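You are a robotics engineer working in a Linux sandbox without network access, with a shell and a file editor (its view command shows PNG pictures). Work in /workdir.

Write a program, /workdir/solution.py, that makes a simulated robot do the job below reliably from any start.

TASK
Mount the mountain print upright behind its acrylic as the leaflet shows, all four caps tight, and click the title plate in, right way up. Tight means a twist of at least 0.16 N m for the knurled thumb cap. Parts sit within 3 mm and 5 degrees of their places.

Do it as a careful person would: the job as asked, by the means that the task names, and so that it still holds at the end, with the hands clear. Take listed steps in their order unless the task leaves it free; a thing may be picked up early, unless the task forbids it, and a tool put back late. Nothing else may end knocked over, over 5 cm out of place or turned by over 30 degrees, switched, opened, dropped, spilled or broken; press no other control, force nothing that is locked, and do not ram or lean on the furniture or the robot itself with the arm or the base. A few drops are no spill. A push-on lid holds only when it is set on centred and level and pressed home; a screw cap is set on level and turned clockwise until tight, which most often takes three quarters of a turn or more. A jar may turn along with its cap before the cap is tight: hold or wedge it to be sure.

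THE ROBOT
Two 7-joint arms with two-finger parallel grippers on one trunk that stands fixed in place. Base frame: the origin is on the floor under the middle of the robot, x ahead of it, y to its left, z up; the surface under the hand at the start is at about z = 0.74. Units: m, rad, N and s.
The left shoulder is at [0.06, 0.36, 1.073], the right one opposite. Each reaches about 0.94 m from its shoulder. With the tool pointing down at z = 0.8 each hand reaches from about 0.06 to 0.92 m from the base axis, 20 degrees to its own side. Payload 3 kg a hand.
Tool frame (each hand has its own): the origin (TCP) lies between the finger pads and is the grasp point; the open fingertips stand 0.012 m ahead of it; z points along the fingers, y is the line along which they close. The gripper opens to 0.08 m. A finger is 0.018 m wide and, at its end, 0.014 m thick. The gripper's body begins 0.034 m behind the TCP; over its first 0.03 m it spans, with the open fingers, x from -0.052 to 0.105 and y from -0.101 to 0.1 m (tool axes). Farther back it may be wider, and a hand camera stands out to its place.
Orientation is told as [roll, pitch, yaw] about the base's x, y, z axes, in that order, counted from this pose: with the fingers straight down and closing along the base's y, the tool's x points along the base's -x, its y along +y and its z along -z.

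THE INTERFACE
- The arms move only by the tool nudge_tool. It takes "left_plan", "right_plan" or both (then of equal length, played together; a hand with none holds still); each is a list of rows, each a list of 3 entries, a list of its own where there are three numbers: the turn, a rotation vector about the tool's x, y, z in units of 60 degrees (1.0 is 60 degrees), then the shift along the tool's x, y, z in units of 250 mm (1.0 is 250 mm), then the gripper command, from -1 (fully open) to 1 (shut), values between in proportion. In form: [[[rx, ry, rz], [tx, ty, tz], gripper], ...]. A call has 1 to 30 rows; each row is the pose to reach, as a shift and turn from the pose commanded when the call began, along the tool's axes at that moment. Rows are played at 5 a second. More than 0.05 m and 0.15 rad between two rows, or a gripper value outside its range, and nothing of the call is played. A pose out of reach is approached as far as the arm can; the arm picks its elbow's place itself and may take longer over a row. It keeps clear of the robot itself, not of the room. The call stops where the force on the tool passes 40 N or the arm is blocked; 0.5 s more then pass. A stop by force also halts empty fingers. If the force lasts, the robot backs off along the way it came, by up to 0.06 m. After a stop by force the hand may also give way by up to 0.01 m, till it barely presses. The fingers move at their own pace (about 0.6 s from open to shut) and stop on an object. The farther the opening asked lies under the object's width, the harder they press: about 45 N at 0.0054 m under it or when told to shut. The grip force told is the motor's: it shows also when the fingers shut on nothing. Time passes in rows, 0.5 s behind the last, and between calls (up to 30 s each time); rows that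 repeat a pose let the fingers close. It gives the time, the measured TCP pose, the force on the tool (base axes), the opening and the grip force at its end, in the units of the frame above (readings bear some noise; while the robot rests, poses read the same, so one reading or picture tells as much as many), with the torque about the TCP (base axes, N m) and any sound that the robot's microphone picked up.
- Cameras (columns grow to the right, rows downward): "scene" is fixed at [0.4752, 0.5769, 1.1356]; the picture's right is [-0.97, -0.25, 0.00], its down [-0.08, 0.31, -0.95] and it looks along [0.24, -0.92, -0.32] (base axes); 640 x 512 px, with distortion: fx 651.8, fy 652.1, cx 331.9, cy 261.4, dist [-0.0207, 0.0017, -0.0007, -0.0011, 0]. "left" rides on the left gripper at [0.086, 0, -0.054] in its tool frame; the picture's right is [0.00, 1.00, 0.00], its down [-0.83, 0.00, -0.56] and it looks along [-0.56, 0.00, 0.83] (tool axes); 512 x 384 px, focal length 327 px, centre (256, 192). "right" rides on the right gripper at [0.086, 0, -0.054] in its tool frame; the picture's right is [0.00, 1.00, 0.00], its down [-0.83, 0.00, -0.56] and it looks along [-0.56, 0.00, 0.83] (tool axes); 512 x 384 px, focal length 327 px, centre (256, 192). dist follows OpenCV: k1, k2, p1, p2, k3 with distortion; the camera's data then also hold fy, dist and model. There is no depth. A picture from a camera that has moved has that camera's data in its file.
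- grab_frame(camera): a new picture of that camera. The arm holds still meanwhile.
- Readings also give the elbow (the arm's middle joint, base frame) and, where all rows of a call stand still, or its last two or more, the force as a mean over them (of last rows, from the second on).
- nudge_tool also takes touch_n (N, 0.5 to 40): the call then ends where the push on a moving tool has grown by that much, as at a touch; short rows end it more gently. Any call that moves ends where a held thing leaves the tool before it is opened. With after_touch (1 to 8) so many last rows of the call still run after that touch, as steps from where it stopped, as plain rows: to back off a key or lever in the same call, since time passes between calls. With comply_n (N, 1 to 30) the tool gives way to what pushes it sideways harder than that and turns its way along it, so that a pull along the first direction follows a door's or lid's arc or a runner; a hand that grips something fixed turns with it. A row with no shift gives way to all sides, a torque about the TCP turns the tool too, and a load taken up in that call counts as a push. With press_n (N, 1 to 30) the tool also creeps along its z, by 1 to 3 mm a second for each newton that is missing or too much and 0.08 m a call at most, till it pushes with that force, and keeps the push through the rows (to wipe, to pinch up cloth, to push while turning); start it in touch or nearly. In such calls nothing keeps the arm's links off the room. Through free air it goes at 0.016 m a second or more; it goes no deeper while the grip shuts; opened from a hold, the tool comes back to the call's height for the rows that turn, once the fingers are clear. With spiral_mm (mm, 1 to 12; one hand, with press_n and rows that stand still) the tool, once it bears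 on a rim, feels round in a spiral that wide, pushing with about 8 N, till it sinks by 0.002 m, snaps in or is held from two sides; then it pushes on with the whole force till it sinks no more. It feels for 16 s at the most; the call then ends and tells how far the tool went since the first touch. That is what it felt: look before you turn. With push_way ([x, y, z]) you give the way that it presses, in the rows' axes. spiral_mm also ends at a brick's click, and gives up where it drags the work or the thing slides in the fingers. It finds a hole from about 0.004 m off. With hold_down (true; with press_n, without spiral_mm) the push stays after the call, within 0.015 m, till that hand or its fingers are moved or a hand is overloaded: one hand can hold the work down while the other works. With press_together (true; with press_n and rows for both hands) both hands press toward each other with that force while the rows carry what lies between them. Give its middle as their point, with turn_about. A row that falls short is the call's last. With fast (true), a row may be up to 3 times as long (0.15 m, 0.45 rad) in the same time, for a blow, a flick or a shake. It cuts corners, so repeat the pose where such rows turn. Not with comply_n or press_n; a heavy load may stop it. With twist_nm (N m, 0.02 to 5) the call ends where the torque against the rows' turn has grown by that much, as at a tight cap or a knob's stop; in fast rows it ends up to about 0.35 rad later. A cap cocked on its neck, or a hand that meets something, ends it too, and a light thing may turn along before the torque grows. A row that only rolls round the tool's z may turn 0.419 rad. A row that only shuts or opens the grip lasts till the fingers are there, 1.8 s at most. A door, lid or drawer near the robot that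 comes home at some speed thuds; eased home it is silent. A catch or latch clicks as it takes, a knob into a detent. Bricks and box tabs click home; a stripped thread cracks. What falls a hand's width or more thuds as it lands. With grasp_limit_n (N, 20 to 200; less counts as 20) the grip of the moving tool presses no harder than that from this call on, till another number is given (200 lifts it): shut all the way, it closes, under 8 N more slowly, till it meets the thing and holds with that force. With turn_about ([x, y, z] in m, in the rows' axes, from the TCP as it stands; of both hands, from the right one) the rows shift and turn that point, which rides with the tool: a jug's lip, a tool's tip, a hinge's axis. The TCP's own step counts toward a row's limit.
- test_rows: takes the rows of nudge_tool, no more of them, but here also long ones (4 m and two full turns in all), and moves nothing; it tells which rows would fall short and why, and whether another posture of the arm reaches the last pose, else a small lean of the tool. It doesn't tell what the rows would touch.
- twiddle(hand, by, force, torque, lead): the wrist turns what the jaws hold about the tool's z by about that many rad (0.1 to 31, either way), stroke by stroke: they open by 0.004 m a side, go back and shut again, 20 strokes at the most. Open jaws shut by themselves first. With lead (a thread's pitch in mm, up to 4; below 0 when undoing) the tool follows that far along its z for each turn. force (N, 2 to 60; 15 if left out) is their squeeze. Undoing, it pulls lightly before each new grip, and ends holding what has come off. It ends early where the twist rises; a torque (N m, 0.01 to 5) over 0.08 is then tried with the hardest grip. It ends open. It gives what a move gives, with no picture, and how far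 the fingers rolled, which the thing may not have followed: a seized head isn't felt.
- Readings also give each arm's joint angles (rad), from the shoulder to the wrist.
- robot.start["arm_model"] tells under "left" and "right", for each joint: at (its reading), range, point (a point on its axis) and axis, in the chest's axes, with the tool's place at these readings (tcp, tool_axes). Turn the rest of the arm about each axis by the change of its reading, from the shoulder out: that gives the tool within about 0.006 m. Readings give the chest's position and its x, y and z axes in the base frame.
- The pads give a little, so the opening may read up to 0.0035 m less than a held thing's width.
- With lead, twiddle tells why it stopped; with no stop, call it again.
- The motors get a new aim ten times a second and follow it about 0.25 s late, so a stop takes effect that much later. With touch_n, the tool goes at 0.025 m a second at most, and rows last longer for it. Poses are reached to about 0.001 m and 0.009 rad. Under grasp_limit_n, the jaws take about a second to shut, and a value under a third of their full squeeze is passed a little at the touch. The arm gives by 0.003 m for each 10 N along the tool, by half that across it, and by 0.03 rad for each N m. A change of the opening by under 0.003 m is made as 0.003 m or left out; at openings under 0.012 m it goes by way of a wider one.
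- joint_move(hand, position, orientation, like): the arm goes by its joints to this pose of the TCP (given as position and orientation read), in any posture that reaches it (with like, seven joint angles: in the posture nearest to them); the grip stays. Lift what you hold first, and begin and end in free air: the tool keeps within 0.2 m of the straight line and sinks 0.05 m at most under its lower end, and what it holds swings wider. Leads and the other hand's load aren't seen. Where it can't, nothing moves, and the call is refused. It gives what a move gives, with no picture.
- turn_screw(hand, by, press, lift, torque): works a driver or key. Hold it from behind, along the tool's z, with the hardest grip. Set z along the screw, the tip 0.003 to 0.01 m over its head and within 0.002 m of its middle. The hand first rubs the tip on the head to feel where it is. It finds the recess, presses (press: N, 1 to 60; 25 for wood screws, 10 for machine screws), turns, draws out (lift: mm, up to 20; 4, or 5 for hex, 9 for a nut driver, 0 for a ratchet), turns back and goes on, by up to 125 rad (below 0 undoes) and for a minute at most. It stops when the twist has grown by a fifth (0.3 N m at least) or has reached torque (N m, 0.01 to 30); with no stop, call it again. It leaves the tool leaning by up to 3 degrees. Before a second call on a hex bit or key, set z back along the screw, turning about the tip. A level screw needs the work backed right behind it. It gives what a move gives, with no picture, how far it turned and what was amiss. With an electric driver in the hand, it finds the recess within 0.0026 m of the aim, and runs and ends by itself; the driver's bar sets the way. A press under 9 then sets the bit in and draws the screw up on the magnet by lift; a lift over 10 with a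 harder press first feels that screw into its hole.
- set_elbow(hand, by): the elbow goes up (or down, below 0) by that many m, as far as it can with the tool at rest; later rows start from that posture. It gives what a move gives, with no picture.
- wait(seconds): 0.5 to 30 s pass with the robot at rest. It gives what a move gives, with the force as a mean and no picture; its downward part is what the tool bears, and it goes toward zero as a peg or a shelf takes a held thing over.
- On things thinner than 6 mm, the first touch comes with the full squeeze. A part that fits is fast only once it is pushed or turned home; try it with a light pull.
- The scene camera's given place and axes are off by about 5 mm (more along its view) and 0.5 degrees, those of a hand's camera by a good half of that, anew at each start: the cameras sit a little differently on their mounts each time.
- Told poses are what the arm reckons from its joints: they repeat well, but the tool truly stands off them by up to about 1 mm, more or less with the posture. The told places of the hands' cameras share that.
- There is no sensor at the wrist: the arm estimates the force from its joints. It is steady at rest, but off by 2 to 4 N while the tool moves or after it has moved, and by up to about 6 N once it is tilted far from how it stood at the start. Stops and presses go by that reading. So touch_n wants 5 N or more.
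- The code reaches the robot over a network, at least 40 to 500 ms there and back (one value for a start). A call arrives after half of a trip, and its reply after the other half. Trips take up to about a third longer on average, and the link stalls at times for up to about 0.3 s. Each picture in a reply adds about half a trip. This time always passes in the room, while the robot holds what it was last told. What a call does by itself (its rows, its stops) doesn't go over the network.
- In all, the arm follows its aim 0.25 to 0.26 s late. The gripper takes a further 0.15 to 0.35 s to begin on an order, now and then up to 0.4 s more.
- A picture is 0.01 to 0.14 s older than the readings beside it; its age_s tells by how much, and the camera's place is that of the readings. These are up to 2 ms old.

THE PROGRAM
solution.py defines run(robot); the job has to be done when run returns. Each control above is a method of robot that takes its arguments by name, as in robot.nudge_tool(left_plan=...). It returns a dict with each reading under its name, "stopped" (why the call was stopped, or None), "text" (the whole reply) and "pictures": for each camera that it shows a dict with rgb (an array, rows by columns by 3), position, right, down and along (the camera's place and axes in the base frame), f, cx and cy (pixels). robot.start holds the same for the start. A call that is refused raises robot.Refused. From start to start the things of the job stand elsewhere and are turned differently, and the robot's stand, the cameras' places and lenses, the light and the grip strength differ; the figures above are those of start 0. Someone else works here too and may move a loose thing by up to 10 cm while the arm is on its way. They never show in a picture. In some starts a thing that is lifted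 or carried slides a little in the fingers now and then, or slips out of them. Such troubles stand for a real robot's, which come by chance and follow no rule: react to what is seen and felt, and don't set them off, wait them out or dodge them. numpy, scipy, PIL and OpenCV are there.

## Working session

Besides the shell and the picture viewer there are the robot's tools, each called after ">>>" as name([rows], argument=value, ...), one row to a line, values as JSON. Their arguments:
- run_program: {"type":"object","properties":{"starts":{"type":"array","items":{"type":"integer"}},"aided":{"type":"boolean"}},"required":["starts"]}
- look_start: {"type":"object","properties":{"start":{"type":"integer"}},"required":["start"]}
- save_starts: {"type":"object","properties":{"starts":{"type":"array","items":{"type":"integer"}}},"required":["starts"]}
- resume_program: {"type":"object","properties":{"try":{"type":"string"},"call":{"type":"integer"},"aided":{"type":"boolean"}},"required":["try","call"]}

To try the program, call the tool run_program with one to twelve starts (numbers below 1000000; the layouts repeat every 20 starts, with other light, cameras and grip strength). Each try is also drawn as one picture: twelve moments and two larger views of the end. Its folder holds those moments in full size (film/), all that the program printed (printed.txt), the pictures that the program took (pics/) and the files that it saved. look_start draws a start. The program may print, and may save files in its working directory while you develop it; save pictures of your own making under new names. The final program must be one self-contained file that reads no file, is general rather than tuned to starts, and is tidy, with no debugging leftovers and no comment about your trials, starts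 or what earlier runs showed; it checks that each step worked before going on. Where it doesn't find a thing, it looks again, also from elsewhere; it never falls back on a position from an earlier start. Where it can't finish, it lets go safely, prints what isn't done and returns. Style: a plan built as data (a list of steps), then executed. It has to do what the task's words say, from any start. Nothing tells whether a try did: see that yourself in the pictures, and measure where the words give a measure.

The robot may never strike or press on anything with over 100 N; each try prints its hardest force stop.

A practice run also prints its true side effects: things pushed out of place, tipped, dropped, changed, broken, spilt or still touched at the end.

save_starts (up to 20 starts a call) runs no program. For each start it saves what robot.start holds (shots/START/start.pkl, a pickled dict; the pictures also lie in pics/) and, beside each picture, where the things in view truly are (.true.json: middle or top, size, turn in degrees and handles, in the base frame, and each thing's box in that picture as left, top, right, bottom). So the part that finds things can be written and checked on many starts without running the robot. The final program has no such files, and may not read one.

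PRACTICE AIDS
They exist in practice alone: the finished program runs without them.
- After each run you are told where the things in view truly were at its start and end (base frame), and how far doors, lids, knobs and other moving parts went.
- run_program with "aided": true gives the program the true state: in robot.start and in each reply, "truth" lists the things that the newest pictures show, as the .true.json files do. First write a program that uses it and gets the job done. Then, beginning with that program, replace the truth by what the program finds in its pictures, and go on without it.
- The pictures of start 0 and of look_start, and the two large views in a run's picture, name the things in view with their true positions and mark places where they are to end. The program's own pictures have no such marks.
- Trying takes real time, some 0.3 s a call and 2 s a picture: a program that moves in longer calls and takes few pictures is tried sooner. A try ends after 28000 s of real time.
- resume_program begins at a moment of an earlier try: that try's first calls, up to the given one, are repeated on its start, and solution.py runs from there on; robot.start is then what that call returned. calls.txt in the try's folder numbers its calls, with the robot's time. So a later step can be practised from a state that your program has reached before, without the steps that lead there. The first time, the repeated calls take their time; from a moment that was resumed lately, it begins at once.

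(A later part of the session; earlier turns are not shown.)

```bash
cd /workdir && cat src/d_shapes.py src/e_search.py src/f_bench.py
```

```text
# ---------------------------------------------------------------------------
# Outlines of the parts, each in its own frame and as seen from an eye
# ---------------------------------------------------------------------------
DARK = tuple(-share for share in LIGHT)


def wood_outline(eye):
    """The panel's edges that stand against the mat, and the title's holes."""
    top = rectangle(PANEL_HALF, 0, WOOD, 0.006, trim=0.03)
    return np.vstack([top[facing(top, eye) < -0.03]] + [ring((*hole, 0), TITLE_HOLE_RADIUS, DARK, 12) for hole in TITLE_HOLES])


def panel_outline(eye):
    studs = [flanks(np.array(stud), 0.95 * STUD_RADIUS, 0.005, 0.029, eye, NOT_WOOD, 6) for stud in STUDS]
    return np.vstack([wood_outline(eye)] + studs)


def covered_panel_outline(eye, sheets):
    """What sheets in these frames leave to be seen of the panel."""
    outline = wood_outline(eye)
    for sheet in sheets:
        outline = outline[~behind(outline[:, :3], eye, sheet, np.add(SHEET_HALF, 0.004))]
    return outline


def tube_outline(eye, radius, length, bore, with_wall):
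    """A cylinder about the z axis: the end that faces the eye, its bore, and the wall's silhouette."""
    end = UP * math.copysign(length / 2, eye[2])
    face_on = (abs(eye[2]) - length / 2) / np.linalg.norm(eye)
    rim = ring(end, radius, ANY_COLOUR if with_wall else LIGHT, 24)
    parts = [rim if face_on > 0.15 else rim[facing(rim, eye) > 0]]
    if bore and face_on > 0.35:
        parts.append(ring(end, bore, DARK, 14))
    if with_wall and face_on < 0.95:
        far_rim = ring(-end, radius, ANY_COLOUR, 24)
        parts.append(far_rim[facing(far_rim, eye) > 0.1])
        parts.append(flanks(np.zeros(2), radius, -0.4 * length, 0.4 * length, eye, ANY_COLOUR, 6))
    return np.vstack(parts)


def barrel_top_outline(eye):
    return tube_outline(eye, BARREL_RADIUS, BARREL_HEIGHT, BORE_RADIUS, False)


def barrel_outline(eye):
    return tube_outline(eye, BARREL_RADIUS, BARREL_HEIGHT, BORE_RADIUS, True)


def cap_top_outline(eye):
    return tube_outline(eye, CAP_RADIUS, CAP_HEIGHT, 0, False)


def cap_bore_outline(eye):
    return ring(UP * CAP_HEIGHT / 2, CAP_BORE_RADIUS, DARK, 16)


def lying_cap_outline(eye):
    """The bright upper wall of a cap that lies with its x axis up; its faces only mirror the floor."""
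    wall = ring(np.zeros(3), CAP_RADIUS, LIGHT, 36)
    wall = wall[(wall[:, 3] > 0.3) & (facing(wall, eye) > 0.25)]
    rims = [edge_points(wall[:, :3] + end * CAP_HEIGHT / 2, end, LIGHT, wall[:, 6:9]) for end in (UP, -UP)]
    return np.vstack(rims + [flanks(np.zeros(2), CAP_RADIUS, -0.4 * CAP_HEIGHT, 0.4 * CAP_HEIGHT, eye, ANY_COLOUR, 4)])


def sheet_outline(eye):
    """The edges of a sheet that stand against the background, and its holes."""
    top = rectangle(SHEET_HALF, 0, ANY_COLOUR, 0.008, trim=0.006)
    top[facing(top, eye) > 0, 2] = -SHEET_THICK
    holes = [ring((x - SHEET_SEAT[0], y, -SHEET_THICK / 2), 0.9 * SHEET_HOLE_RADIUS, ANY_COLOUR, 8) for x, y in STUDS]
    return np.vstack([top] + holes)


def held_cap_outline(eye):
    return ring(UP * CAP_HEIGHT / 2, CAP_RADIUS, ANY_COLOUR, 32)


def label_outline(eye):
    return rectangle(LABEL_HALF, 0, GOLD, 0.002, trim=0.002)


def seated_barrel_outline(eye):
    return ring(UP * BARREL_HEIGHT / 2, BARREL_RADIUS, NOT_WOOD, 32)


def stud_outline(eye):
    """A bare stud against the panel; the frame lies at its foot."""
    foot = ring(np.zeros(3), STUD_RADIUS, NOT_WOOD, 24)
    tip = ring(UP * (STUD_HEIGHT - 0.0004), STUD_RADIUS - 0.0004, NOT_WOOD, 24)
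    sides = flanks(np.zeros(2), STUD_RADIUS, 0.003, STUD_HEIGHT - 0.003, eye, NOT_WOOD, 10)
    return np.vstack([foot[facing(foot, eye) > 0.2], tip[facing(tip, eye) < -0.2], sides])


# ---------------------------------------------------------------------------
# Searching a picture for small parts
# ---------------------------------------------------------------------------
DIRECTIONS, TILE, BORDER = 16, 32, 96


def edge_maps(view):
    """How clearly an edge crosses each pixel, per direction: as a fall in brightness, and as any change."""
    soft = cv2.GaussianBlur(view.rgb, (0, 0), 1.0)
    dx, dy = cv2.Sobel(soft, cv2.CV_32F, 1, 0) / 8, cv2.Sobel(soft, cv2.CV_32F, 0, 1) / 8
    total = np.sqrt(np.mean(dx ** 2 + dy ** 2, axis=2)) + 1e-3
    maps = np.zeros((2, DIRECTIONS) + total.shape, np.float32)
    for k in range(DIRECTIONS):
        angle = 2 * math.pi * k / DIRECTIONS
        slope = dx * math.cos(angle) + dy * math.sin(angle)
        for signed, strength in enumerate((np.sqrt(np.mean(slope ** 2, axis=2)), -slope.mean(axis=2))):
            clear = np.clip((strength - 0.8) / 2.4, 0, 1) * np.clip((strength / total - 0.75) / 0.2, 0, 1)
            maps[signed, k] = cv2.GaussianBlur(clear * view.free, (0, 0), 0.7)
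    return np.pad(maps, ((0, 0), (0, 0), (BORDER, BORDER), (BORDER, BORDER)))


def template(view, frame, outline_of):
    """An outline's points, their pixel places, and which of the edge maps each of them belongs in."""
    to_camera = inverse(view.camera) @ frame
    outline = outline_of(inverse(to_camera)[:3, 3])
    pixels, normals = edge_normals(view, to_camera, outline)
    brightness = outline[:, 9:].sum(axis=1)
    angles = np.arctan2(normals[:, 1], normals[:, 0]) + math.pi * (brightness < 0)
    bins = np.rint(angles / (2 * math.pi) * DIRECTIONS).astype(int) % DIRECTIONS
    return apply(frame, outline[:, :3]), pixels, (np.abs(brightness) > 0.5).astype(int), bins


def search(view, maps, place_of, outline_of, least):
    """Slide an upright part's outline over the picture. Gives (score, pixel of its middle) of good places.

    place_of(pixel) tells where the part's middle would be if it showed there, or None.
    """
    scores = np.zeros(view.free.shape, np.float32)
    for row in range(0, scores.shape[0] - TILE + 1, TILE):
        for column in range(0, scores.shape[1] - TILE + 1, TILE):
            middle = np.array([column, row]) + TILE // 2
            point = place_of(middle)
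            if point is None or not 0.07 < apply(inverse(view.camera), point)[2] < 0.42:
                continue
            _, pixels, kinds, bins = template(view, pose(point), outline_of)
            corners = np.clip(np.rint(pixels - middle), -BORDER, BORDER).astype(int) + [column + BORDER, row + BORDER]
            windows = [maps[kind, k, y:y + TILE, x:x + TILE] for kind, k, (x, y) in zip(kinds, bins, corners)]
            scores[row:row + TILE, column:column + TILE] = np.mean(windows, axis=0)
    rows, columns = np.nonzero((scores > least) & (scores == cv2.dilate(scores, np.ones((21, 21), np.uint8))))
    return [(float(scores[r, c]), np.array([c, r], float)) for r, c in zip(rows, columns)]


def sweep(views, frames, outline_of, reach, step, yaws):
    """For each frame of a flat shape, the best of a grid of shifts and turns in its own plane; the best of all comes first."""
    steps = np.arange(-reach, reach + step / 2, step)
    shifts = np.stack(np.meshgrid(steps, steps, [0.0]), -1).reshape(-1, 3)
    scores = np.zeros((len(frames), len(yaws), len(shifts)))
    for view in views:
        maps = edge_maps(view)
        for frame, rows in zip(frames, scores):
            for yaw, row in zip(yaws, rows):
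                points, _, kinds, bins = template(view, frame @ pose(axes=about_z(yaw)), outline_of)
                pixels = np.rint(view.project(points[None] + (shifts @ frame[:3, :3].T)[:, None])) + BORDER
                x, y = np.clip(pixels, 0, np.array(maps.shape[:1:-1]) - 1).astype(int).transpose(2, 0, 1)
                row += maps[kinds, bins, y, x].mean(axis=1)
    found = []
    for index in np.argsort(-scores.max(axis=(1, 2))):
        yaw, shift = np.unravel_index(scores[index].argmax(), scores.shape[1:])
        found.append(frames[index] @ pose(shifts[shift], about_z(yaws[yaw])))
    return found


def glints(view, level, sheets):
    """Small bright colourless patches on a level plane, but not on the white margins of sheets in these frames.

    Gives the points of each patch, and the slopes of brightness there.
    """
    cell = 0.001
    steps = np.arange(-0.25, 0.25, cell)
    middle = pose(view.on_plane(view.centre, level))
    flat, shown = view.flatten(middle, steps, steps)
    grid = apply(middle, np.stack(np.broadcast_arrays(steps[:, None], steps[None, :], 0.0), -1))
    for sheet in sheets:
        outer, inner = (behind(grid.reshape(-1, 3), view.camera[:3, 3], sheet, np.add(SHEET_HALF, rim)) for rim in (0.003, -0.016))
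        shown &= (inner | ~outer).reshape(shown.shape)
    plain = 1.5 * flat.min(axis=2) - 0.5 * flat.max(axis=2)
    raised = cv2.morphologyEx(plain, cv2.MORPH_TOPHAT, cv2.getStructuringElement(cv2.MORPH_ELLIPSE, (29, 29)))
    raised *= cv2.erode(shown.astype(np.uint8), np.ones((3, 3), np.uint8))
    strong = (raised > 22) & (raised > 0.4 * cv2.dilate(raised, np.ones((15, 15), np.uint8)))
    _, labels, stats, _ = cv2.connectedComponentsWithStats(cv2.dilate(strong.astype(np.uint8), np.ones((3, 3), np.uint8)))
    slopes = np.stack(np.gradient(plain), -1)
    found = []
    for label in np.flatnonzero((stats[:, cv2.CC_STAT_AREA] > 60) & (stats[:, cv2.CC_STAT_AREA] < 600)):
        patch = (labels == label) & strong
        colour = flat[patch].sum(axis=0)
        if colour.min() >= 0.75 * colour.max():
            found.append((grid[patch], slopes[patch]))
    return found


def streak(points, slopes):
    """The middle and the direction of a glint that is a streak as long as a barrel, or None."""
    inside = slopes[np.linalg.norm(points - points.mean(axis=0), axis=1) < 0.007]
    if len(inside) < 12:
        return None
    spread, directions = np.linalg.eigh(inside.T @ inside)
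    along, across = (points[:, :2] @ directions).T
    length = np.percentile(along, 98) - np.percentile(along, 2)
    if spread[0] < 0.25 * spread[1] and 0.015 < length < 0.025 and np.ptp(across) < 0.02:
        middle = directions @ [(along.max() + along.min()) / 2, across.mean()]
        return np.append(middle, points[0, 2]), np.append(directions[:, 0], 0)
    return None


def blobs(view, level, is_wanted, cell, span):
    """Patches of a colour on a level plane. Gives (frame with x along the short side, sizes, filled share)."""
    steps = np.arange(-span, span, cell)
    middle = pose(view.on_plane(view.centre, level))
    flat, shown = view.flatten(middle, steps, steps)
    hue, saturation, value = cv2.cvtColor(flat / 255, cv2.COLOR_RGB2HSV).transpose(2, 0, 1)
    mask = cv2.morphologyEx((is_wanted(hue, saturation, value) & shown).astype(np.uint8), cv2.MORPH_OPEN, np.ones((3, 3), np.uint8))
    found = []
    for contour in cv2.findContours(mask, cv2.RETR_EXTERNAL, cv2.CHAIN_APPROX_NONE)[0]:
        centre, sizes, yaw = cv2.minAreaRect(np.ascontiguousarray(contour[:, 0, ::-1]))
        frame = middle @ pose(np.append(np.array(centre) * cell + steps[0], 0), about_z(yaw + 90 * (sizes[0] > sizes[1])))
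        found.append((frame, np.sort(sizes) * cell, cv2.contourArea(contour) / max(sizes[0] * sizes[1], 1)))
    return found


# ---------------------------------------------------------------------------
# What is known about the bench, and how much room a hand has on it
# ---------------------------------------------------------------------------
class Block:
    """An obstacle with a rounded outline that reaches down from the top face in which its frame lies."""

    def __init__(self, frame, half=(0.0, 0.0), radius=0.0):
        self.back, self.half, self.radius = inverse(frame), np.array(half), radius

    def beside(self, points):
        """Distance from the outline, seen from above (below 0: inside)."""
        over = np.abs(apply(self.back, points)[..., :2]) - self.half
        return np.linalg.norm(np.maximum(over, 0), axis=-1) + np.minimum(over.max(axis=-1), 0) - self.radius

    def above(self, points):
        return points @ self.back[2, :3] + self.back[2, 3]

    def gaps(self, points):
        beside, above = self.beside(points), self.above(points)
        return np.where((beside > 0) & (above > 0), np.hypot(beside, above), np.maximum(beside, above))


class Part:
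    """A part of the kit. Flat parts have their frame in the top face, the others in the middle; a cap's z is its closed end."""

    SIZES = {"barrel": (BARREL_RADIUS, BARREL_HEIGHT), "cap": (CAP_RADIUS, CAP_HEIGHT)}

    def __init__(self, kind, frame):
        self.kind, self.frame = kind, frame

    @property
    def point(self):
        return self.frame[:3, 3]

    @property
    def standing(self):
        return abs(self.frame[2, 2]) > 0.7

    @property
    def upright(self):
        return self.frame[2, 2] > 0.7

    def block(self):
        if self.kind not in self.SIZES:
            return Block(self.frame, TITLE_HALF if self.kind == "title" else SHEET_HALF)
        radius, length = self.SIZES[self.kind]
        if self.standing:
            return Block(pose(self.point + UP * length / 2), radius=radius)
        axis = unit(self.frame[:3, 2] * [1, 1, 0])
        return Block(pose(self.point + UP * radius, np.c_[axis, np.cross(UP, axis), UP]), (length / 2, radius))


class Sheet(Part):
    """The print or the acrylic, with the side of the board that its rests are on (1: left, -1: right)."""

    def __init__(self, kind, frame, side):
        super().__init__(kind, frame)
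        self.side = side
        self.failed_pinches = []


def box_points(xs, ys, zs, spacing):
    """Points on the faces of a box."""
    axes = [np.linspace(low, high, math.ceil(abs(high - low) / spacing) + 1) for low, high in (xs, ys, zs)]
    grid = np.stack(np.meshgrid(*axes, indexing="ij"), -1)
    face = np.ones(grid.shape[:3], bool)
    face[1:-1, 1:-1, 1:-1] = False
    return grid[face]


def hand_points(opening):
    """Points on the hand in the tool's frame, each with the extra room that it wants."""
    fingers = [box_points((-0.009, 0.009), (side * opening / 2, side * (opening / 2 + thick)), zs, 0.005)
               for side in (-1, 1) for thick, zs in ((0.015, (0.004, 0.012)), (0.019, (-0.010, 0.0)), (0.027, (-0.034, -0.014)))]
    body = [box_points((-0.020, 0.020), (-0.101, 0.101), (-0.046, -0.034), 0.008),
            box_points((-0.032, 0.032), (-0.101, 0.101), (-0.100, -0.056), 0.012),
            box_points((-0.052, -0.032), (-0.030, 0.030), (-0.090, -0.045), 0.010),
            box_points((0.072, 0.112), (-0.018, 0.018), (-0.086, -0.045), 0.008),
            box_points((-0.055, 0.055), (-0.055, 0.055), (-0.260, -0.130), 0.030)]
    fingers, body = np.vstack(fingers), np.vstack(body)
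    return np.vstack([fingers, body]), np.r_[np.zeros(len(fingers)), np.full(len(body), 0.003)]


class Bench:
    """The work board with its panel, and the parts that have been seen on it."""

    def __init__(self, panel, wood_hue):
        self.panel, self.wood_hue = panel, wood_hue
        self.loose, self.mounted = [], []

    def frame(self, x, y, z=0.0):
        return self.panel @ pose((x, y, z))

    def point(self, x, y, z=0.0):
        return apply(self.panel, (x, y, z))

    def on_rests(self, side):
        return self.frame(RESTS[0], side * RESTS[1], REST_TOP + SHEET_THICK)

    @property
    def plinth(self):
        return Block(self.panel, PANEL_HALF)

    @property
    def board(self):
        return Block(self.frame(*BOARD_MIDDLE, MAT), BOARD_HALF)

    def floors(self):
        """The surfaces that things can stand on, from the top one down."""
        cover = [part.block() for part in self.mounted if part.kind in SHEETS][-1:]
        return cover + [self.plinth, self.board, Block(self.frame(0, 0, TABLE), (2.0, 2.0))]

    def sheets(self):
        return [part for part in self.loose + self.mounted if part.kind in SHEETS]

    def jig(self):
        """Studs, corner brackets, title holder, pegs and sheet rests."""
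        signs = (-1, 1)
        blocks = [Block(self.frame(*stud, STUD_HEIGHT), radius=STUD_RADIUS) for stud in STUDS]
        blocks += [Block(self.frame(0.108 * i, 0.1085 * j, MAT + 0.011), (0.016, 0.016)) for i in signs for j in signs]
        blocks += [Block(self.frame(-0.155, 0, MAT + 0.010), TITLE_HALF)]
        blocks += [Block(self.frame(-0.130, y, MAT + 0.008), radius=0.0025) for y in (0.20, 0.26, 0.32, 0.38)]
        blocks += [Block(self.frame(RESTS[0], RESTS[1] * i + 0.04 * j, REST_TOP), (REST_HALF, 0.005)) for i in signs for j in signs]
        return blocks

    def leaflet(self):
        """A slope that covers the leaflet, which leans back behind the board."""
        return Block(self.frame(LEAFLET_FOOT, 0, TABLE) @ pose(axes=about_y(-LEAFLET_SLOPE)), (0.4, 0.6))

    def solids(self, but=None):
        return self.jig() + [part.block() for part in self.loose + self.mounted if part is not but]

    def obstacles(self, but=None):
        return self.solids(but) + [self.leaflet()]

    def heights(self, points, but=None):
        """The height of the topmost surface under or over each point."""
        return np.max([np.where(block.beside(points) < 0.001, points[:, 2] - block.above(points), 0.0)
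                       for block in self.floors() + self.solids(but)], axis=0)

    def floor_under(self, point):
        return next(-floor.back[2, 3] for floor in self.floors() if floor.beside(point) < 0.001 or floor.half[0] > 1)

    def clearance(self, tool, opening, but=None):
        """The least gap between the hand at this pose and everything else."""
        points, extra = hand_points(opening)
        points = apply(tool, points)
        low = points[:, 2] < self.panel[2, 3] + STUD_HEIGHT + 0.02
        low |= apply(inverse(self.panel), points)[:, 0] > BOARD_MIDDLE[0] + BOARD_HALF[0]
        if not low.any():
            return 0.02
        points, extra = points[low], extra[low]
        floors = min(np.min(floor.gaps(points) - extra) for floor in self.floors())
        return min([floors + 0.002] + [np.min(block.gaps(points) - extra) for block in self.obstacles(but)])

    def hidden(self, point, eye, but=None, margin=0.0):
        """Whether something stands between the eye and a point."""
        ray = point + np.linspace(0, 0.09, 31)[:, None] * unit(eye - point)
        return any(block.gaps(ray).min() < margin for block in self.obstacles(but) + [self.plinth])

    def near(self, point, reach):
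        return [part for part in self.loose if np.linalg.norm((part.point - point)[:2]) < reach]

    def nearest(self, kind, point, reach=np.inf):
        parts = [part for part in self.near(point, reach) if part.kind == kind]
        return min(parts, key=lambda part: np.linalg.norm(part.point - point), default=None)
```

```bash
cd /workdir && cat src/g_finders.py src/h_hands.py
```

```text
# ---------------------------------------------------------------------------
# Finding the panel and the parts
# ---------------------------------------------------------------------------
WORK_HEIGHT = 0.767
LEVEL_SHIFT = [0.004, 0.004, 0, 0, 0, 0]
# Ink in the upper and the lower half of "HIGH PASS AT DAWN", millimetre by millimetre.
LETTERING = ("046574655444566610486556347637730046567621575536659897469741",
             "147575766576676610584478766855752458767401575767977884245841")
UNDERSIDE = box_points((-SHEET_HALF[0], SHEET_HALF[0]), (-SHEET_HALF[1], SHEET_HALF[1]), (-SHEET_THICK, -SHEET_THICK), 0.005)
TOP_OUTLINES = {"barrel": barrel_top_outline, "cap": cap_top_outline}


def is_wood(hue, saturation, value):
    return (hue > 10) & (hue < 48) & (saturation > 0.3) & (value > 0.15)


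def find_panel(view):
    """The panel's rough frame and the hue of its wood, or None."""
    for frame, sizes, filled in blobs(view, UP * WORK_HEIGHT, is_wood, 0.002, 0.5):
        if filled < 0.7 or sizes[0] < 0.2 or sizes[1] > 0.29:
            continue
        quarters = [frame @ pose(axes=about_z(90 * k)) for k in range(4)]
        guesses = sweep([view], quarters, panel_outline, 0.021, 0.0015, (-3, -1.5, 0, 1.5, 3))
        fits = [fit([view], guess, [0.005, 0.005, 0.008, 0.01, 0.01, 0.03], panel_outline, (8, 4, 3, 2, 2)) for guess in guesses]
        panel, share = max(fits, key=lambda found: found[1])
        if share > 0.65:
            steps = np.linspace(-0.09, 0.09, 20)
            colour = np.median(view.flatten(panel, steps, steps)[0], axis=(0, 1))[None, None] / 255
            return pose(panel[:3, 3], about_z(heading(panel))), float(cv2.cvtColor(colour, cv2.COLOR_RGB2HSV)[0, 0, 0])
    return None


def calibrate(views, panel, panel_spread, outline_of=panel_outline):
    """Fit the camera's mount, and within panel_spread the panel, to several views. Gives the panel and the shares."""
    mount = views[0].mount
    cameras = [view.camera for view in views]

    def placed(values, index):
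        return inverse(varied(cameras[index], values[:6])) @ varied(panel, values[6:])

    values, shares = solve(views, placed, [0.004] * 3 + [0.008] * 3 + list(panel_spread), outline_of, (16, 10, 6, 4, 3, 2, 2))
    mount.error = varied(mount.error, values[:6])
    return varied(panel, values[6:]), shares


def standing_places(bench, view, pixel, height):
    """Where a point at some height over its floor can be, if it shows at this pixel."""
    places = []
    for floor in bench.floors():
        point = view.on_plane(pixel, UP * (height - floor.back[2, 3]))
        if abs(bench.floor_under(point) + height - point[2]) < 0.001 and bench.board.beside(point) < 0.15:
            places.append(point)
    return places


def find_standing(bench, view):
    """The barrels and caps that stand on one of their ends in a view."""
    maps, found = edge_maps(view), []
    for kind, outline_of in TOP_OUTLINES.items():
        length = Part.SIZES[kind][1]

        def place_of(pixel):
            return next(iter(standing_places(bench, view, pixel, length / 2)), None)

        for _, pixel in search(view, maps, place_of, outline_of, 0.62):
            middle = place_of(pixel)
            if middle is None:
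                continue
            top = view.project(middle + UP * length / 2)
            fits = [fit([view], pose(point - UP * length / 2), LEVEL_SHIFT, outline_of, (3, 2, 2))
                    for point in standing_places(bench, view, top, length)]
            frame, share = max(fits, key=lambda found: found[1] - size_error(view, found[0], outline_of), default=(None, 0))
            if share > 0.7:
                upside_down = kind == "cap" and shows_bore(view, frame)
                found.append(Part(kind, frame @ pose(axes=about_x(180 * upside_down))))
    return found


def shows_bore(view, frame):
    """Whether a standing cap has its bore at the top."""
    return fit([view], frame, [0.0005, 0.0005, 0, 0, 0, 0], cap_bore_outline, (3, 2))[1] > 0.6


def size_error(view, frame, outline_of):
    """Mean pixels by which an outline misses the edges."""
    to_camera = inverse(view.camera) @ frame
    misses = Match(view, to_camera, outline_of(inverse(to_camera)[:3, 3]), 3).misses(to_camera)
    return float(np.median(np.abs(misses))) if len(misses) else 3.0


def lying_guesses(bench, view, kind, others):
    """For each glint that is clear of other blocks, frames in which a lying part may have caused it."""
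    radius, eye = Part.SIZES[kind][0], view.camera[:3, 3]
    sheets = [part.frame for part in bench.mounted if part.kind in SHEETS]
    for points, slopes in glints(view, bench.point(0, 0, TABLE + 2 * radius), sheets):
        if kind == "cap":
            middle, axes, asides = points.mean(axis=0), [about_z(yaw)[:, 0] for yaw in range(0, 180, 15)], (0,)
        elif line := streak(points, slopes):
            middle, axes, asides = line[0], [line[1]], (-0.005, -0.0025, 0, 0.0025, 0.005)
        else:
            continue
        for top in standing_places(bench, view, view.project(middle), 1.85 * radius)[-1:]:
            ray = top + np.linspace(-0.012, 0.06, 30)[:, None] * unit(eye - top)
            if min(block.gaps(ray).min() for block in others) >= 0.001 and np.linalg.norm(eye - top) <= 0.4:
                yield [pose(top - UP * 0.85 * radius + aside * np.cross(axis, UP), np.c_[UP, np.cross(axis, UP), axis])
                       for axis in axes for aside in asides]


def fit_lying(view, kind, guess, reaches=(4, 3, 2, 2)):
    if kind == "barrel":
        return fit([view], guess, [0, 0.002, 0.002, 0.02, 0, 0], barrel_outline, reaches, 1.2)
    return fit([view], guess, [0, 0.003, 0.003, 0.1, 0.05, 0], lying_cap_outline, (8, *reaches), 1.2)


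def find_lying(bench, view, standing):
    """The barrels that lie on their side in a view or, once the sheets are on and a cap is missing, the caps that do."""
    kind = "cap" if any(part.kind in SHEETS for part in bench.mounted) else "barrel"
    known = [part for part in bench.mounted + bench.loose if part.standing or part.kind != kind]
    if kind == "cap" and sum(part.kind == kind for part in known) >= len(STUDS):
        return []
    found = []
    for guesses in lying_guesses(bench, view, kind, bench.jig() + [bench.leaflet()] + [part.block() for part in standing + known]):
        frame, share = max((fit_lying(view, kind, guess) for guess in guesses), key=lambda result: result[1])
        whole = view.shows(view.project(apply(frame, ring(np.zeros(3), CAP_RADIUS, LIGHT, 12)[:, :3]))).all()
        if (whole and share > 0.63) if kind == "cap" else share > 0.4:
            debug('   lying', kind, apply(inverse(bench.panel), frame[:3, 3]), round(share, 2))
            before = bench.nearest(kind, frame[:3, 3], 0.06)
            end_for_end = before is not None and before.frame[:3, 2] @ frame[:3, 2] < -0.5
            found.append(Part(kind, frame @ pose(axes=about_x(180 * end_for_end))))
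    return found


def find_title(bench, view):
    """The title plate, laid level where its gold label shows, or None."""
    def is_gold(hue, saturation, value):
        return (hue > bench.wood_hue + 8) & (hue < 68) & (saturation > 0.3) & (value > 0.25)

    for frame, sizes, filled in blobs(view, bench.point(0, 0, MAT + TITLE_HEIGHT + TITLE_PINS), is_gold, 0.001, 0.3):
        if filled > 0.6 and 0.005 < sizes[0] < 0.026 and 0.052 < sizes[1] < 0.09:
            if apply(inverse(bench.panel), frame[:3, 3])[0] < BOARD_MIDDLE[0] + BOARD_HALF[0]:
                return Part("title", frame)
    return None


def fit_title(bench, views):
    """The title plate's frame from close views on several sides, with x toward the top of its lettering, or None."""
    sightings = [(view, part.frame) for view in views for part in [find_title(bench, view)] if part]
    if len(sightings) < 2:
        return None
    rays = [unit(frame[:3, 3] - view.camera[:3, 3]) for view, frame in sightings]
    across = [np.eye(3) - np.outer(ray, ray) + 1e-3 * np.eye(3) for ray in rays]
    middle = np.linalg.solve(sum(across), sum(matrix @ frame[:3, 3] for matrix, (_, frame) in zip(across, sightings)))
    guesses = [pose(middle, sightings[0][1][:3, :3] @ about_y(roll) @ about_x(pitch)) for roll in (0, -35, 35) for pitch in (0, -10, 10)]
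    fits = [fit(views, guess, [0.004] * 3 + [0.15, 0.3, 0.1], label_outline, (10, 6, 4, 3, 2, 2)) for guess in guesses]
    frame, share = max(fits, key=lambda found: found[1])
    turned = frame @ pose(axes=about_z(180))
    lead = sum(lettering_match(view, frame) - lettering_match(view, turned) for view in views) / len(views)
    debug('title', share, lead, [round(lettering_match(v, frame if lead > 0 else turned), 2) for v in views])
    if share < 0.7 or abs(lead) < 0.1:
        return None
    return frame if lead > 0 else turned


def lettering_match(view, frame):
    """How well the ink on the label agrees with its words, read in this frame."""
    flat, _ = view.flatten(frame, 0.001875 - 0.00025 * np.arange(16), 0.029875 - 0.00025 * np.arange(240), view.rgb)
    ink = -flat[..., :2].reshape(2, 8, 60, 4, 2).mean(axis=(1, 3, 4))
    expected = np.array([[float(digit) for digit in row] for row in LETTERING])
    detail = [(rows - cv2.blur(rows, (9, 1)))[:, 2:-2].ravel() for rows in (ink.astype(float), expected)]
    return float(np.corrcoef(*detail)[0, 1])


def observe(bench, view):
    """Bring the list of small loose parts up to date with a view."""
    eye = view.camera[:3, 3]
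    taken = bench.jig()[:len(STUDS)] + [part.block() for part in bench.loose if part.kind in SHEETS]
    taken += [part.block() for part in bench.mounted if part.kind not in SHEETS]
    title = find_title(bench, view)
    found = [part for part in find_standing(bench, view) if min(block.beside(part.point) for block in taken) > 0.003]
    found += [title] if title else []
    found += find_lying(bench, view, found)
    for part in list(bench.loose):
        if part.kind in SHEETS:
            continue
        rim = part.point + ring(UP * 0.008, 0.04 if part.kind == "title" else 0.016, ANY_COLOUR, 8)[:, :3]
        in_plain_view = (np.linalg.norm(eye - part.point) < 0.26 and view.shows(view.project(rim)).all()
                         and not bench.hidden(part.point + UP * 0.01, eye, part, 0.002))
        seen_again = any(np.linalg.norm((new.point - part.point)[:2]) < 0.015 for new in found)
        if in_plain_view or seen_again or (title and part.kind == "title"):
            bench.loose.remove(part)
    bench.loose += found


def find_sheet(view, guess):
    """The frame of a sheet that lies level near the guess, or None."""
    frame, = sweep([view], [guess], sheet_outline, 0.036, 0.0015, np.arange(-12, 13, 1.5))
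    frame, share = fit([view], frame, [0.003, 0.003, 0, 0, 0, 0.03], sheet_outline, (4, 3, 2, 2), 1.2)
    debug('level sheet', round(share, 2))
    return frame if share > 0.55 else None


def resting(bench, place, but):
    """How a sheet with its middle and heading at a place would lie on whatever is under it."""
    heights = bench.heights(apply(place, UNDERSIDE), but) - place[2, 3]
    planes = ConvexHull(np.vstack([np.c_[UNDERSIDE[:, :2], heights], -UP])).equations
    planes = planes[planes[:, 2] > 0.5]
    lowest = planes[np.argmax(planes[:, 3] / planes[:, 2])]
    return place @ pose(UP * (SHEET_THICK - lowest[3] / lowest[2]), swing(UP, lowest[:3]))


def fit_sheet(views, guess):
    return fit(views, guess, [0.004, 0.004, 0.004, 0.05, 0.05, 0.03], sheet_outline, (8, 6, 4, 3, 2, 2), 1.2)


def over_studs(bench, sheet):
    """Whether a sheet's holes are all near their studs."""
    offset = inverse(bench.frame(*SHEET_SEAT)) @ sheet
    return np.abs(apply(offset, UNDERSIDE) - UNDERSIDE)[:, :2].max() < 0.012


def find_fallen_sheet(bench, view, part, middle):
    """The frame of a sheet that lies anyhow near a point of the panel's plane, but not over the studs, or None."""
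    steps = np.arange(-0.075, 0.08, 0.03)
    places = [bench.frame(middle[0] + x, middle[1] + y) @ pose(axes=about_z(yaw)) for x in steps for y in steps for yaw in (-30, 0, 30)]
    guesses = sweep([view], [resting(bench, place, part) for place in places], sheet_outline, 0.016, 0.002, np.arange(-16, 17, 2))
    fits = [fit_sheet([view], guess) for guess in guesses[:20]]
    frame, share = max([found for found in fits if not over_studs(bench, found[0])], key=lambda found: found[1], default=(None, 0))
    debug('fallen', round(share, 2), frame is not None and apply(inverse(bench.panel), frame[:3, 3]))
    return frame if share > 0.45 else None


def blueness(view, frame):
    """How blue a sheet's picture area is."""
    flat, shown = view.flatten(frame, np.linspace(-0.055, 0.055, 24), np.linspace(-0.06, 0.06, 24))
    return float(np.mean(((flat[..., 2] - flat[..., 0]) / (flat.sum(axis=2) + 1))[shown]))


# ---------------------------------------------------------------------------
# Getting about, looking and choosing poses
# ---------------------------------------------------------------------------
FARTHEST_PANEL = (0.78, -0.32, WORK_HEIGHT)
RACK_CORNER = (-0.635, -0.218, 0.0)
TRAVEL_HEIGHT, CARRY_HEIGHT = 0.12, 0.07
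WANTED_ROOM = 0.005
TOUCH = 7
OVERVIEWS = ((0.58, -0.36), (0.58, -0.10), (0.55, -0.60), (0.40, -0.36), (0.50, 0.12), (0.38, -0.08))
CALIBRATION_VIEWS = ((0, 10, 0.29), (-70, 0, 0.23), (0, 0, 0.20), (80, 0, 0.23), (160, 25, 0.28))
SURVEY = ((-0.15, -0.33), (0.03, -0.30), (-0.15, -0.10), (-0.15, 0.13), (0.05, 0.16), (0.05, 0.37), (-0.13, 0.39))
WIDER_SURVEY = ((-0.25, 0.42), (-0.25, 0.15), (-0.25, -0.12), (-0.25, -0.38), (-0.05, -0.47), (0.09, -0.17),
                (0.0, 0.0), (0.12, 0.25), (0.02, 0.50))
WATCH_POSTS = ((0.08, 0.27, 0.16), (0.0, 0.27, 0.23), (0.02, 0.19, 0.28))
PARKING = {"left": pose((0.30, 0.20, 1.10), hand_axes(20)), "right": pose((0.50, -0.45, 1.05), hand_axes(0))}


class Hands:
    """The two arms at the bench. The right one works; the left one lends its camera and fetches what only it can reach."""

    def __init__(self, robot):
        self.right, self.left = Arm(robot, "right"), Arm(robot, "left")
        self.arm, self.load = self.right, None
        self.bench, self.watch_posts = None, []

    @property
    def panel(self):
        return self.bench.panel if self.bench else pose(FARTHEST_PANEL)

    @property
    def rack(self):
        """The near corner of the shelf rack that stands beside the right elbow."""
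        return apply(self.panel, RACK_CORNER)

    def raised(self, tool):
        return shifted(tool, UP * max(0.0, self.panel[2, 3] + TRAVEL_HEIGHT - tool[2, 3]))

    def travel(self, target, opening=None, step=0.03):
        """Go up, across and down to a pose."""
        arm = self.arm
        if np.linalg.norm((target - arm.tool)[:2, 3]) > 0.012 or np.linalg.norm((target - arm.tool)[:3, :3]) > 0.15:
            if distance(arm.tool, self.raised(arm.tool)) > 0.005:
                arm.go(self.raised(arm.tool), step=step)
            arm.swing_to(self.raised(target), self.rack)
        arm.go(target, opening=opening, step=step)

    def carry(self, target):
        """Take a held part to a pose, low and around the loose sheets, so that a slip would do little harm."""
        arm, bench = self.arm, self.bench
        start, end = (shifted(tool, UP * max(0.0, self.panel[2, 3] + CARRY_HEIGHT - tool[2, 3])) for tool in (arm.tool, target))
        (x, y, z), (_, last_y, _) = apply(inverse(self.panel), [start[:3, 3], end[:3, 3]])
        lane, gate = -PANEL_HALF[0], math.copysign(min(abs(y), PANEL_HALF[1] + 0.03), y)
        routes = [[start] + [pose(bench.point(*corner, z), start[:3, :3]) for corner in corners] + [end]
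                  for corners in ([], [(x, gate)], [(lane, y), (lane, gate)], [(lane, y), (lane, last_y)])]
        sheets = [part.block() for part in bench.loose if part.kind in SHEETS]

        def price(route):
            legs = [np.linspace(a[:3, 3], b[:3, 3], 20) for a, b in zip(route, route[1:])]
            over = [np.mean([min([1.0] + [sheet.beside(point) for sheet in sheets]) < 0.015 for point in leg]) for leg in legs]
            return sum(np.linalg.norm(leg[-1] - leg[0]) * (1 + 20 * share) for leg, share in zip(legs, over))

        route = min(routes, key=price) + [target]
        if arm.follows(route, self.rack) and min(bench.clearance(tool, arm.opening) for tool in arm.route(route[:-1])[1:]) > -0.001:
            arm.go(*route, step=0.02)
        else:
            debug('HIGH CARRY')
            self.travel(target, step=0.02)

    def park(self, arm):
        if distance(arm.tool, self.raised(arm.tool)) > 0.005:
            arm.go(self.raised(arm.tool))
        if distance(arm.tool, PARKING[arm.side]) > 0.02:
            arm.swing_to(PARKING[arm.side], self.rack)

    def work_with(self, arm):
        """Make one arm the working one, with the other out of its way."""
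        self.park(self.left if arm is self.right else self.right)
        self.arm = arm

    def strain(self, tool):
        """A price for poses near the end of the arm's reach or the wrist's range, and for turning the hand."""
        wound = self.arm.winding(tool)[1]
        return (max(0.0, self.arm.stretch(tool) - 0.69) / 0.015 + max(0.0, abs(wound) - 115) / 30
                + abs(wound - self.arm.winding(self.arm.tool)[1]) / 360)

    def choose(self, options, opening, but=None, least_room=0.0003):
        """The best of (price, pose) options that the arm reaches from above with room for the hand, or None."""
        tools = [self.arm.eased(tool) for _, tool in options]
        queue = [(options[index][0] + self.strain(tool), False, index) for index, tool in enumerate(tools) if self.arm.within_range(tool)]
        heapq.heapify(queue)
        trials = 60
        while queue and trials:
            price, has_room, index = heapq.heappop(queue)
            tool = tools[index]
            if has_room:
                trials -= 1
                if self.arm.reaches(self.raised(tool), tool, self.rack):
                    return tool
            else:
                room = self.bench.clearance(tool, opening, but)
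                if room > least_room:
                    heapq.heappush(queue, (price + 4 * max(0.0, 1 - room / WANTED_ROOM), True, index))
        return None

    def look_at(self, point, span, but=None, yaw=0, opening=FULL_OPENING):
        """A picture of a point from the steepest side on which nothing hides it."""
        options = []
        for turned in range(-90, 181, 30):
            for lean in (0, 12, 24):
                tool = looking_at(point, hand_axes(turned, lean), span)
                eye = apply(tool, CAMERA_IN_TOOL[:3, 3])
                rim = point + ring(np.zeros(3), 0.011, ANY_COLOUR, 6)[:, :3]
                hidden = np.mean([self.bench.hidden(place, eye, but) for place in rim]) if self.arm.within_range(tool) else 1
                options.append((abs(wrapped(turned - yaw)) / 90 + abs(lean - 12) / 24 + 6 * hidden, tool))
        tool = self.choose(options, opening, least_room=0.012)
        if tool is None:
            return None
        self.travel(tool, opening)
        return self.arm.look()

    def survey_view(self, x, y):
        tool = looking_at(self.bench.point(x, y, MAT), hand_axes(0, 8), 0.29)
        for _ in range(20):
            if self.arm.stretch(tool) > WRIST_REACH - 0.02:
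                tool = shifted(tool, 0.01 * unit(self.arm.shoulder - tool[:3, 3]) * [1, 1, 0])
        self.travel(tool, FULL_OPENING, step=0.04)
        return self.arm.look()

    def panel_view(self, yaw, lean, span):
        self.travel(looking_at(self.bench.point(-0.03, 0), hand_axes(yaw, lean), span), FULL_OPENING)
        return self.arm.look()

    def find_bench(self):
        """Find the panel, and learn from several sides where it is and how the camera sits."""
        for x, y in OVERVIEWS:
            self.travel(pose((x, y, WORK_HEIGHT + 0.36), hand_axes(0, 12)), FULL_OPENING)
            found = find_panel(self.arm.look())
            if found:
                break
        else:
            raise Trouble("the panel was not found")
        self.bench, views = Bench(*found), []
        for view in CALIBRATION_VIEWS:
            views.append(self.panel_view(*view))
            self.bench.panel, shares = calibrate(views, self.bench.panel, [0.008] * 3 + [0, 0, 0.03])
        if np.median(shares) < 0.6:
            raise Trouble("the panel was not seen clearly enough to work on")
        rise = self.feel_height(self.bench.frame(-0.03, 0)) - self.bench.panel[2, 3]
        if abs(rise) > 0.008:
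            raise Trouble("the panel is not where it was seen")
        self.arm.mount.error[:3, 3] -= rise * CAMERA_IN_TOOL[2, :3]
        self.bench.panel, _ = calibrate(views, shifted(self.bench.panel, UP * rise), [0.004, 0.004, 0, 0, 0, 0.02])

    def watch(self):
        """Pictures of the panel from the left hand's camera."""
        views = []
        for place in self.watch_posts:
            self.left.swing_to(place, self.rack)
            self.left.settle(place, 0.001)
            views.append(self.left.look())
        return views

    def brief_left(self):
        """Learn how the left camera sits, at the places from which it will watch the sheets."""
        target = self.bench.point(*SHEET_SEAT, STUD_HEIGHT)
        self.watch_posts = []
        for post in WATCH_POSTS:
            eye = self.bench.point(*post)
            while self.left.stretch(camera_pose(eye, target)) > WRIST_REACH - 0.02:
                eye += 0.005 * unit(self.left.shoulder - eye)
            self.watch_posts.append(camera_pose(eye, target))
        self.survey_view(*SURVEY[1])
        _, shares = calibrate(self.watch(), self.bench.panel, [0] * 6)
        debug('left', np.array(shares))
        if np.median(shares) < 0.5:
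            raise Mishap("the left camera does not see the panel clearly")

    def refresh_panel(self):
        """Measure the panel again; it has a little play on the board."""
        views = [self.panel_view(*view) for view in (CALIBRATION_VIEWS[0], CALIBRATION_VIEWS[-1])]
        covers = [pose((*SHEET_SEAT, STACK_TOP))] + [inverse(self.panel) @ part.frame for part in self.bench.sheets()]
        panel, share = fit(views, self.panel, [0.003, 0.003, 0, 0, 0, 0.02], lambda eye: covered_panel_outline(eye, covers), (10, 6, 3, 2, 2))
        debug('refresh', (panel - self.bench.panel)[:2, 3] * 1000, round(heading(panel) - heading(self.bench.panel), 2), round(share, 2))
        if share < 0.5:
            raise Trouble("the panel is no longer where it was")
        self.bench.panel = panel

    def feel_height(self, place, above=0.012):
        """The height of the surface at a place, felt with the shut fingers."""
        tips = self.arm.eased(pose(place[:3, 3] + UP * FINGER_TIP, hand_axes(heading(place))))
        self.travel(shifted(tips, UP * above), SHUT)
        if not self.arm.move(shifted(tips, -UP * 0.012), step=0.002, touch_n=TOUCH):
            raise Trouble("the fingers met nothing where a surface should be")
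        height = self.arm.tool[2, 3] - FINGER_TIP
        self.arm.move(shifted(tips, UP * above))
        return height

    def take_stock(self):
        """Note where the sheets and the small parts lie."""
        views = [self.survey_view(x, y) for x, y in SURVEY]

        def blueness_on(side):
            rests = self.bench.on_rests(side)
            return blueness(min(views, key=lambda view: np.linalg.norm(view.project(rests[:3, 3]) - view.centre)), rests)

        sides = sorted((1, -1), key=blueness_on, reverse=True)
        self.bench.loose = [Sheet(kind, self.bench.on_rests(side), side) for kind, side in zip(SHEETS, sides)]
        for view in views:
            observe(self.bench, view)

    def locate(self, kind, near):
        """A loose part of this kind, freshly seen from close by."""
        places = iter(SURVEY + WIDER_SURVEY)
        for _ in range(40):
            part = self.bench.nearest(kind, near)
            if part is None:
                place = next(places, None)
                if place is None:
                    break
                observe(self.bench, self.survey_view(*place))
                continue
            for yaw in (0, 90):
                view = self.look_at(part.point + UP * 0.008, 0.19, part, yaw)
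                if view is not None:
                    observe(self.bench, view)
                    seen = self.bench.nearest(kind, part.point, 0.03)
                    if seen is not None and seen is not part:
                        return seen
            if part in self.bench.loose:
                self.bench.loose.remove(part)
        raise Trouble(f"no loose {kind} was found")
```

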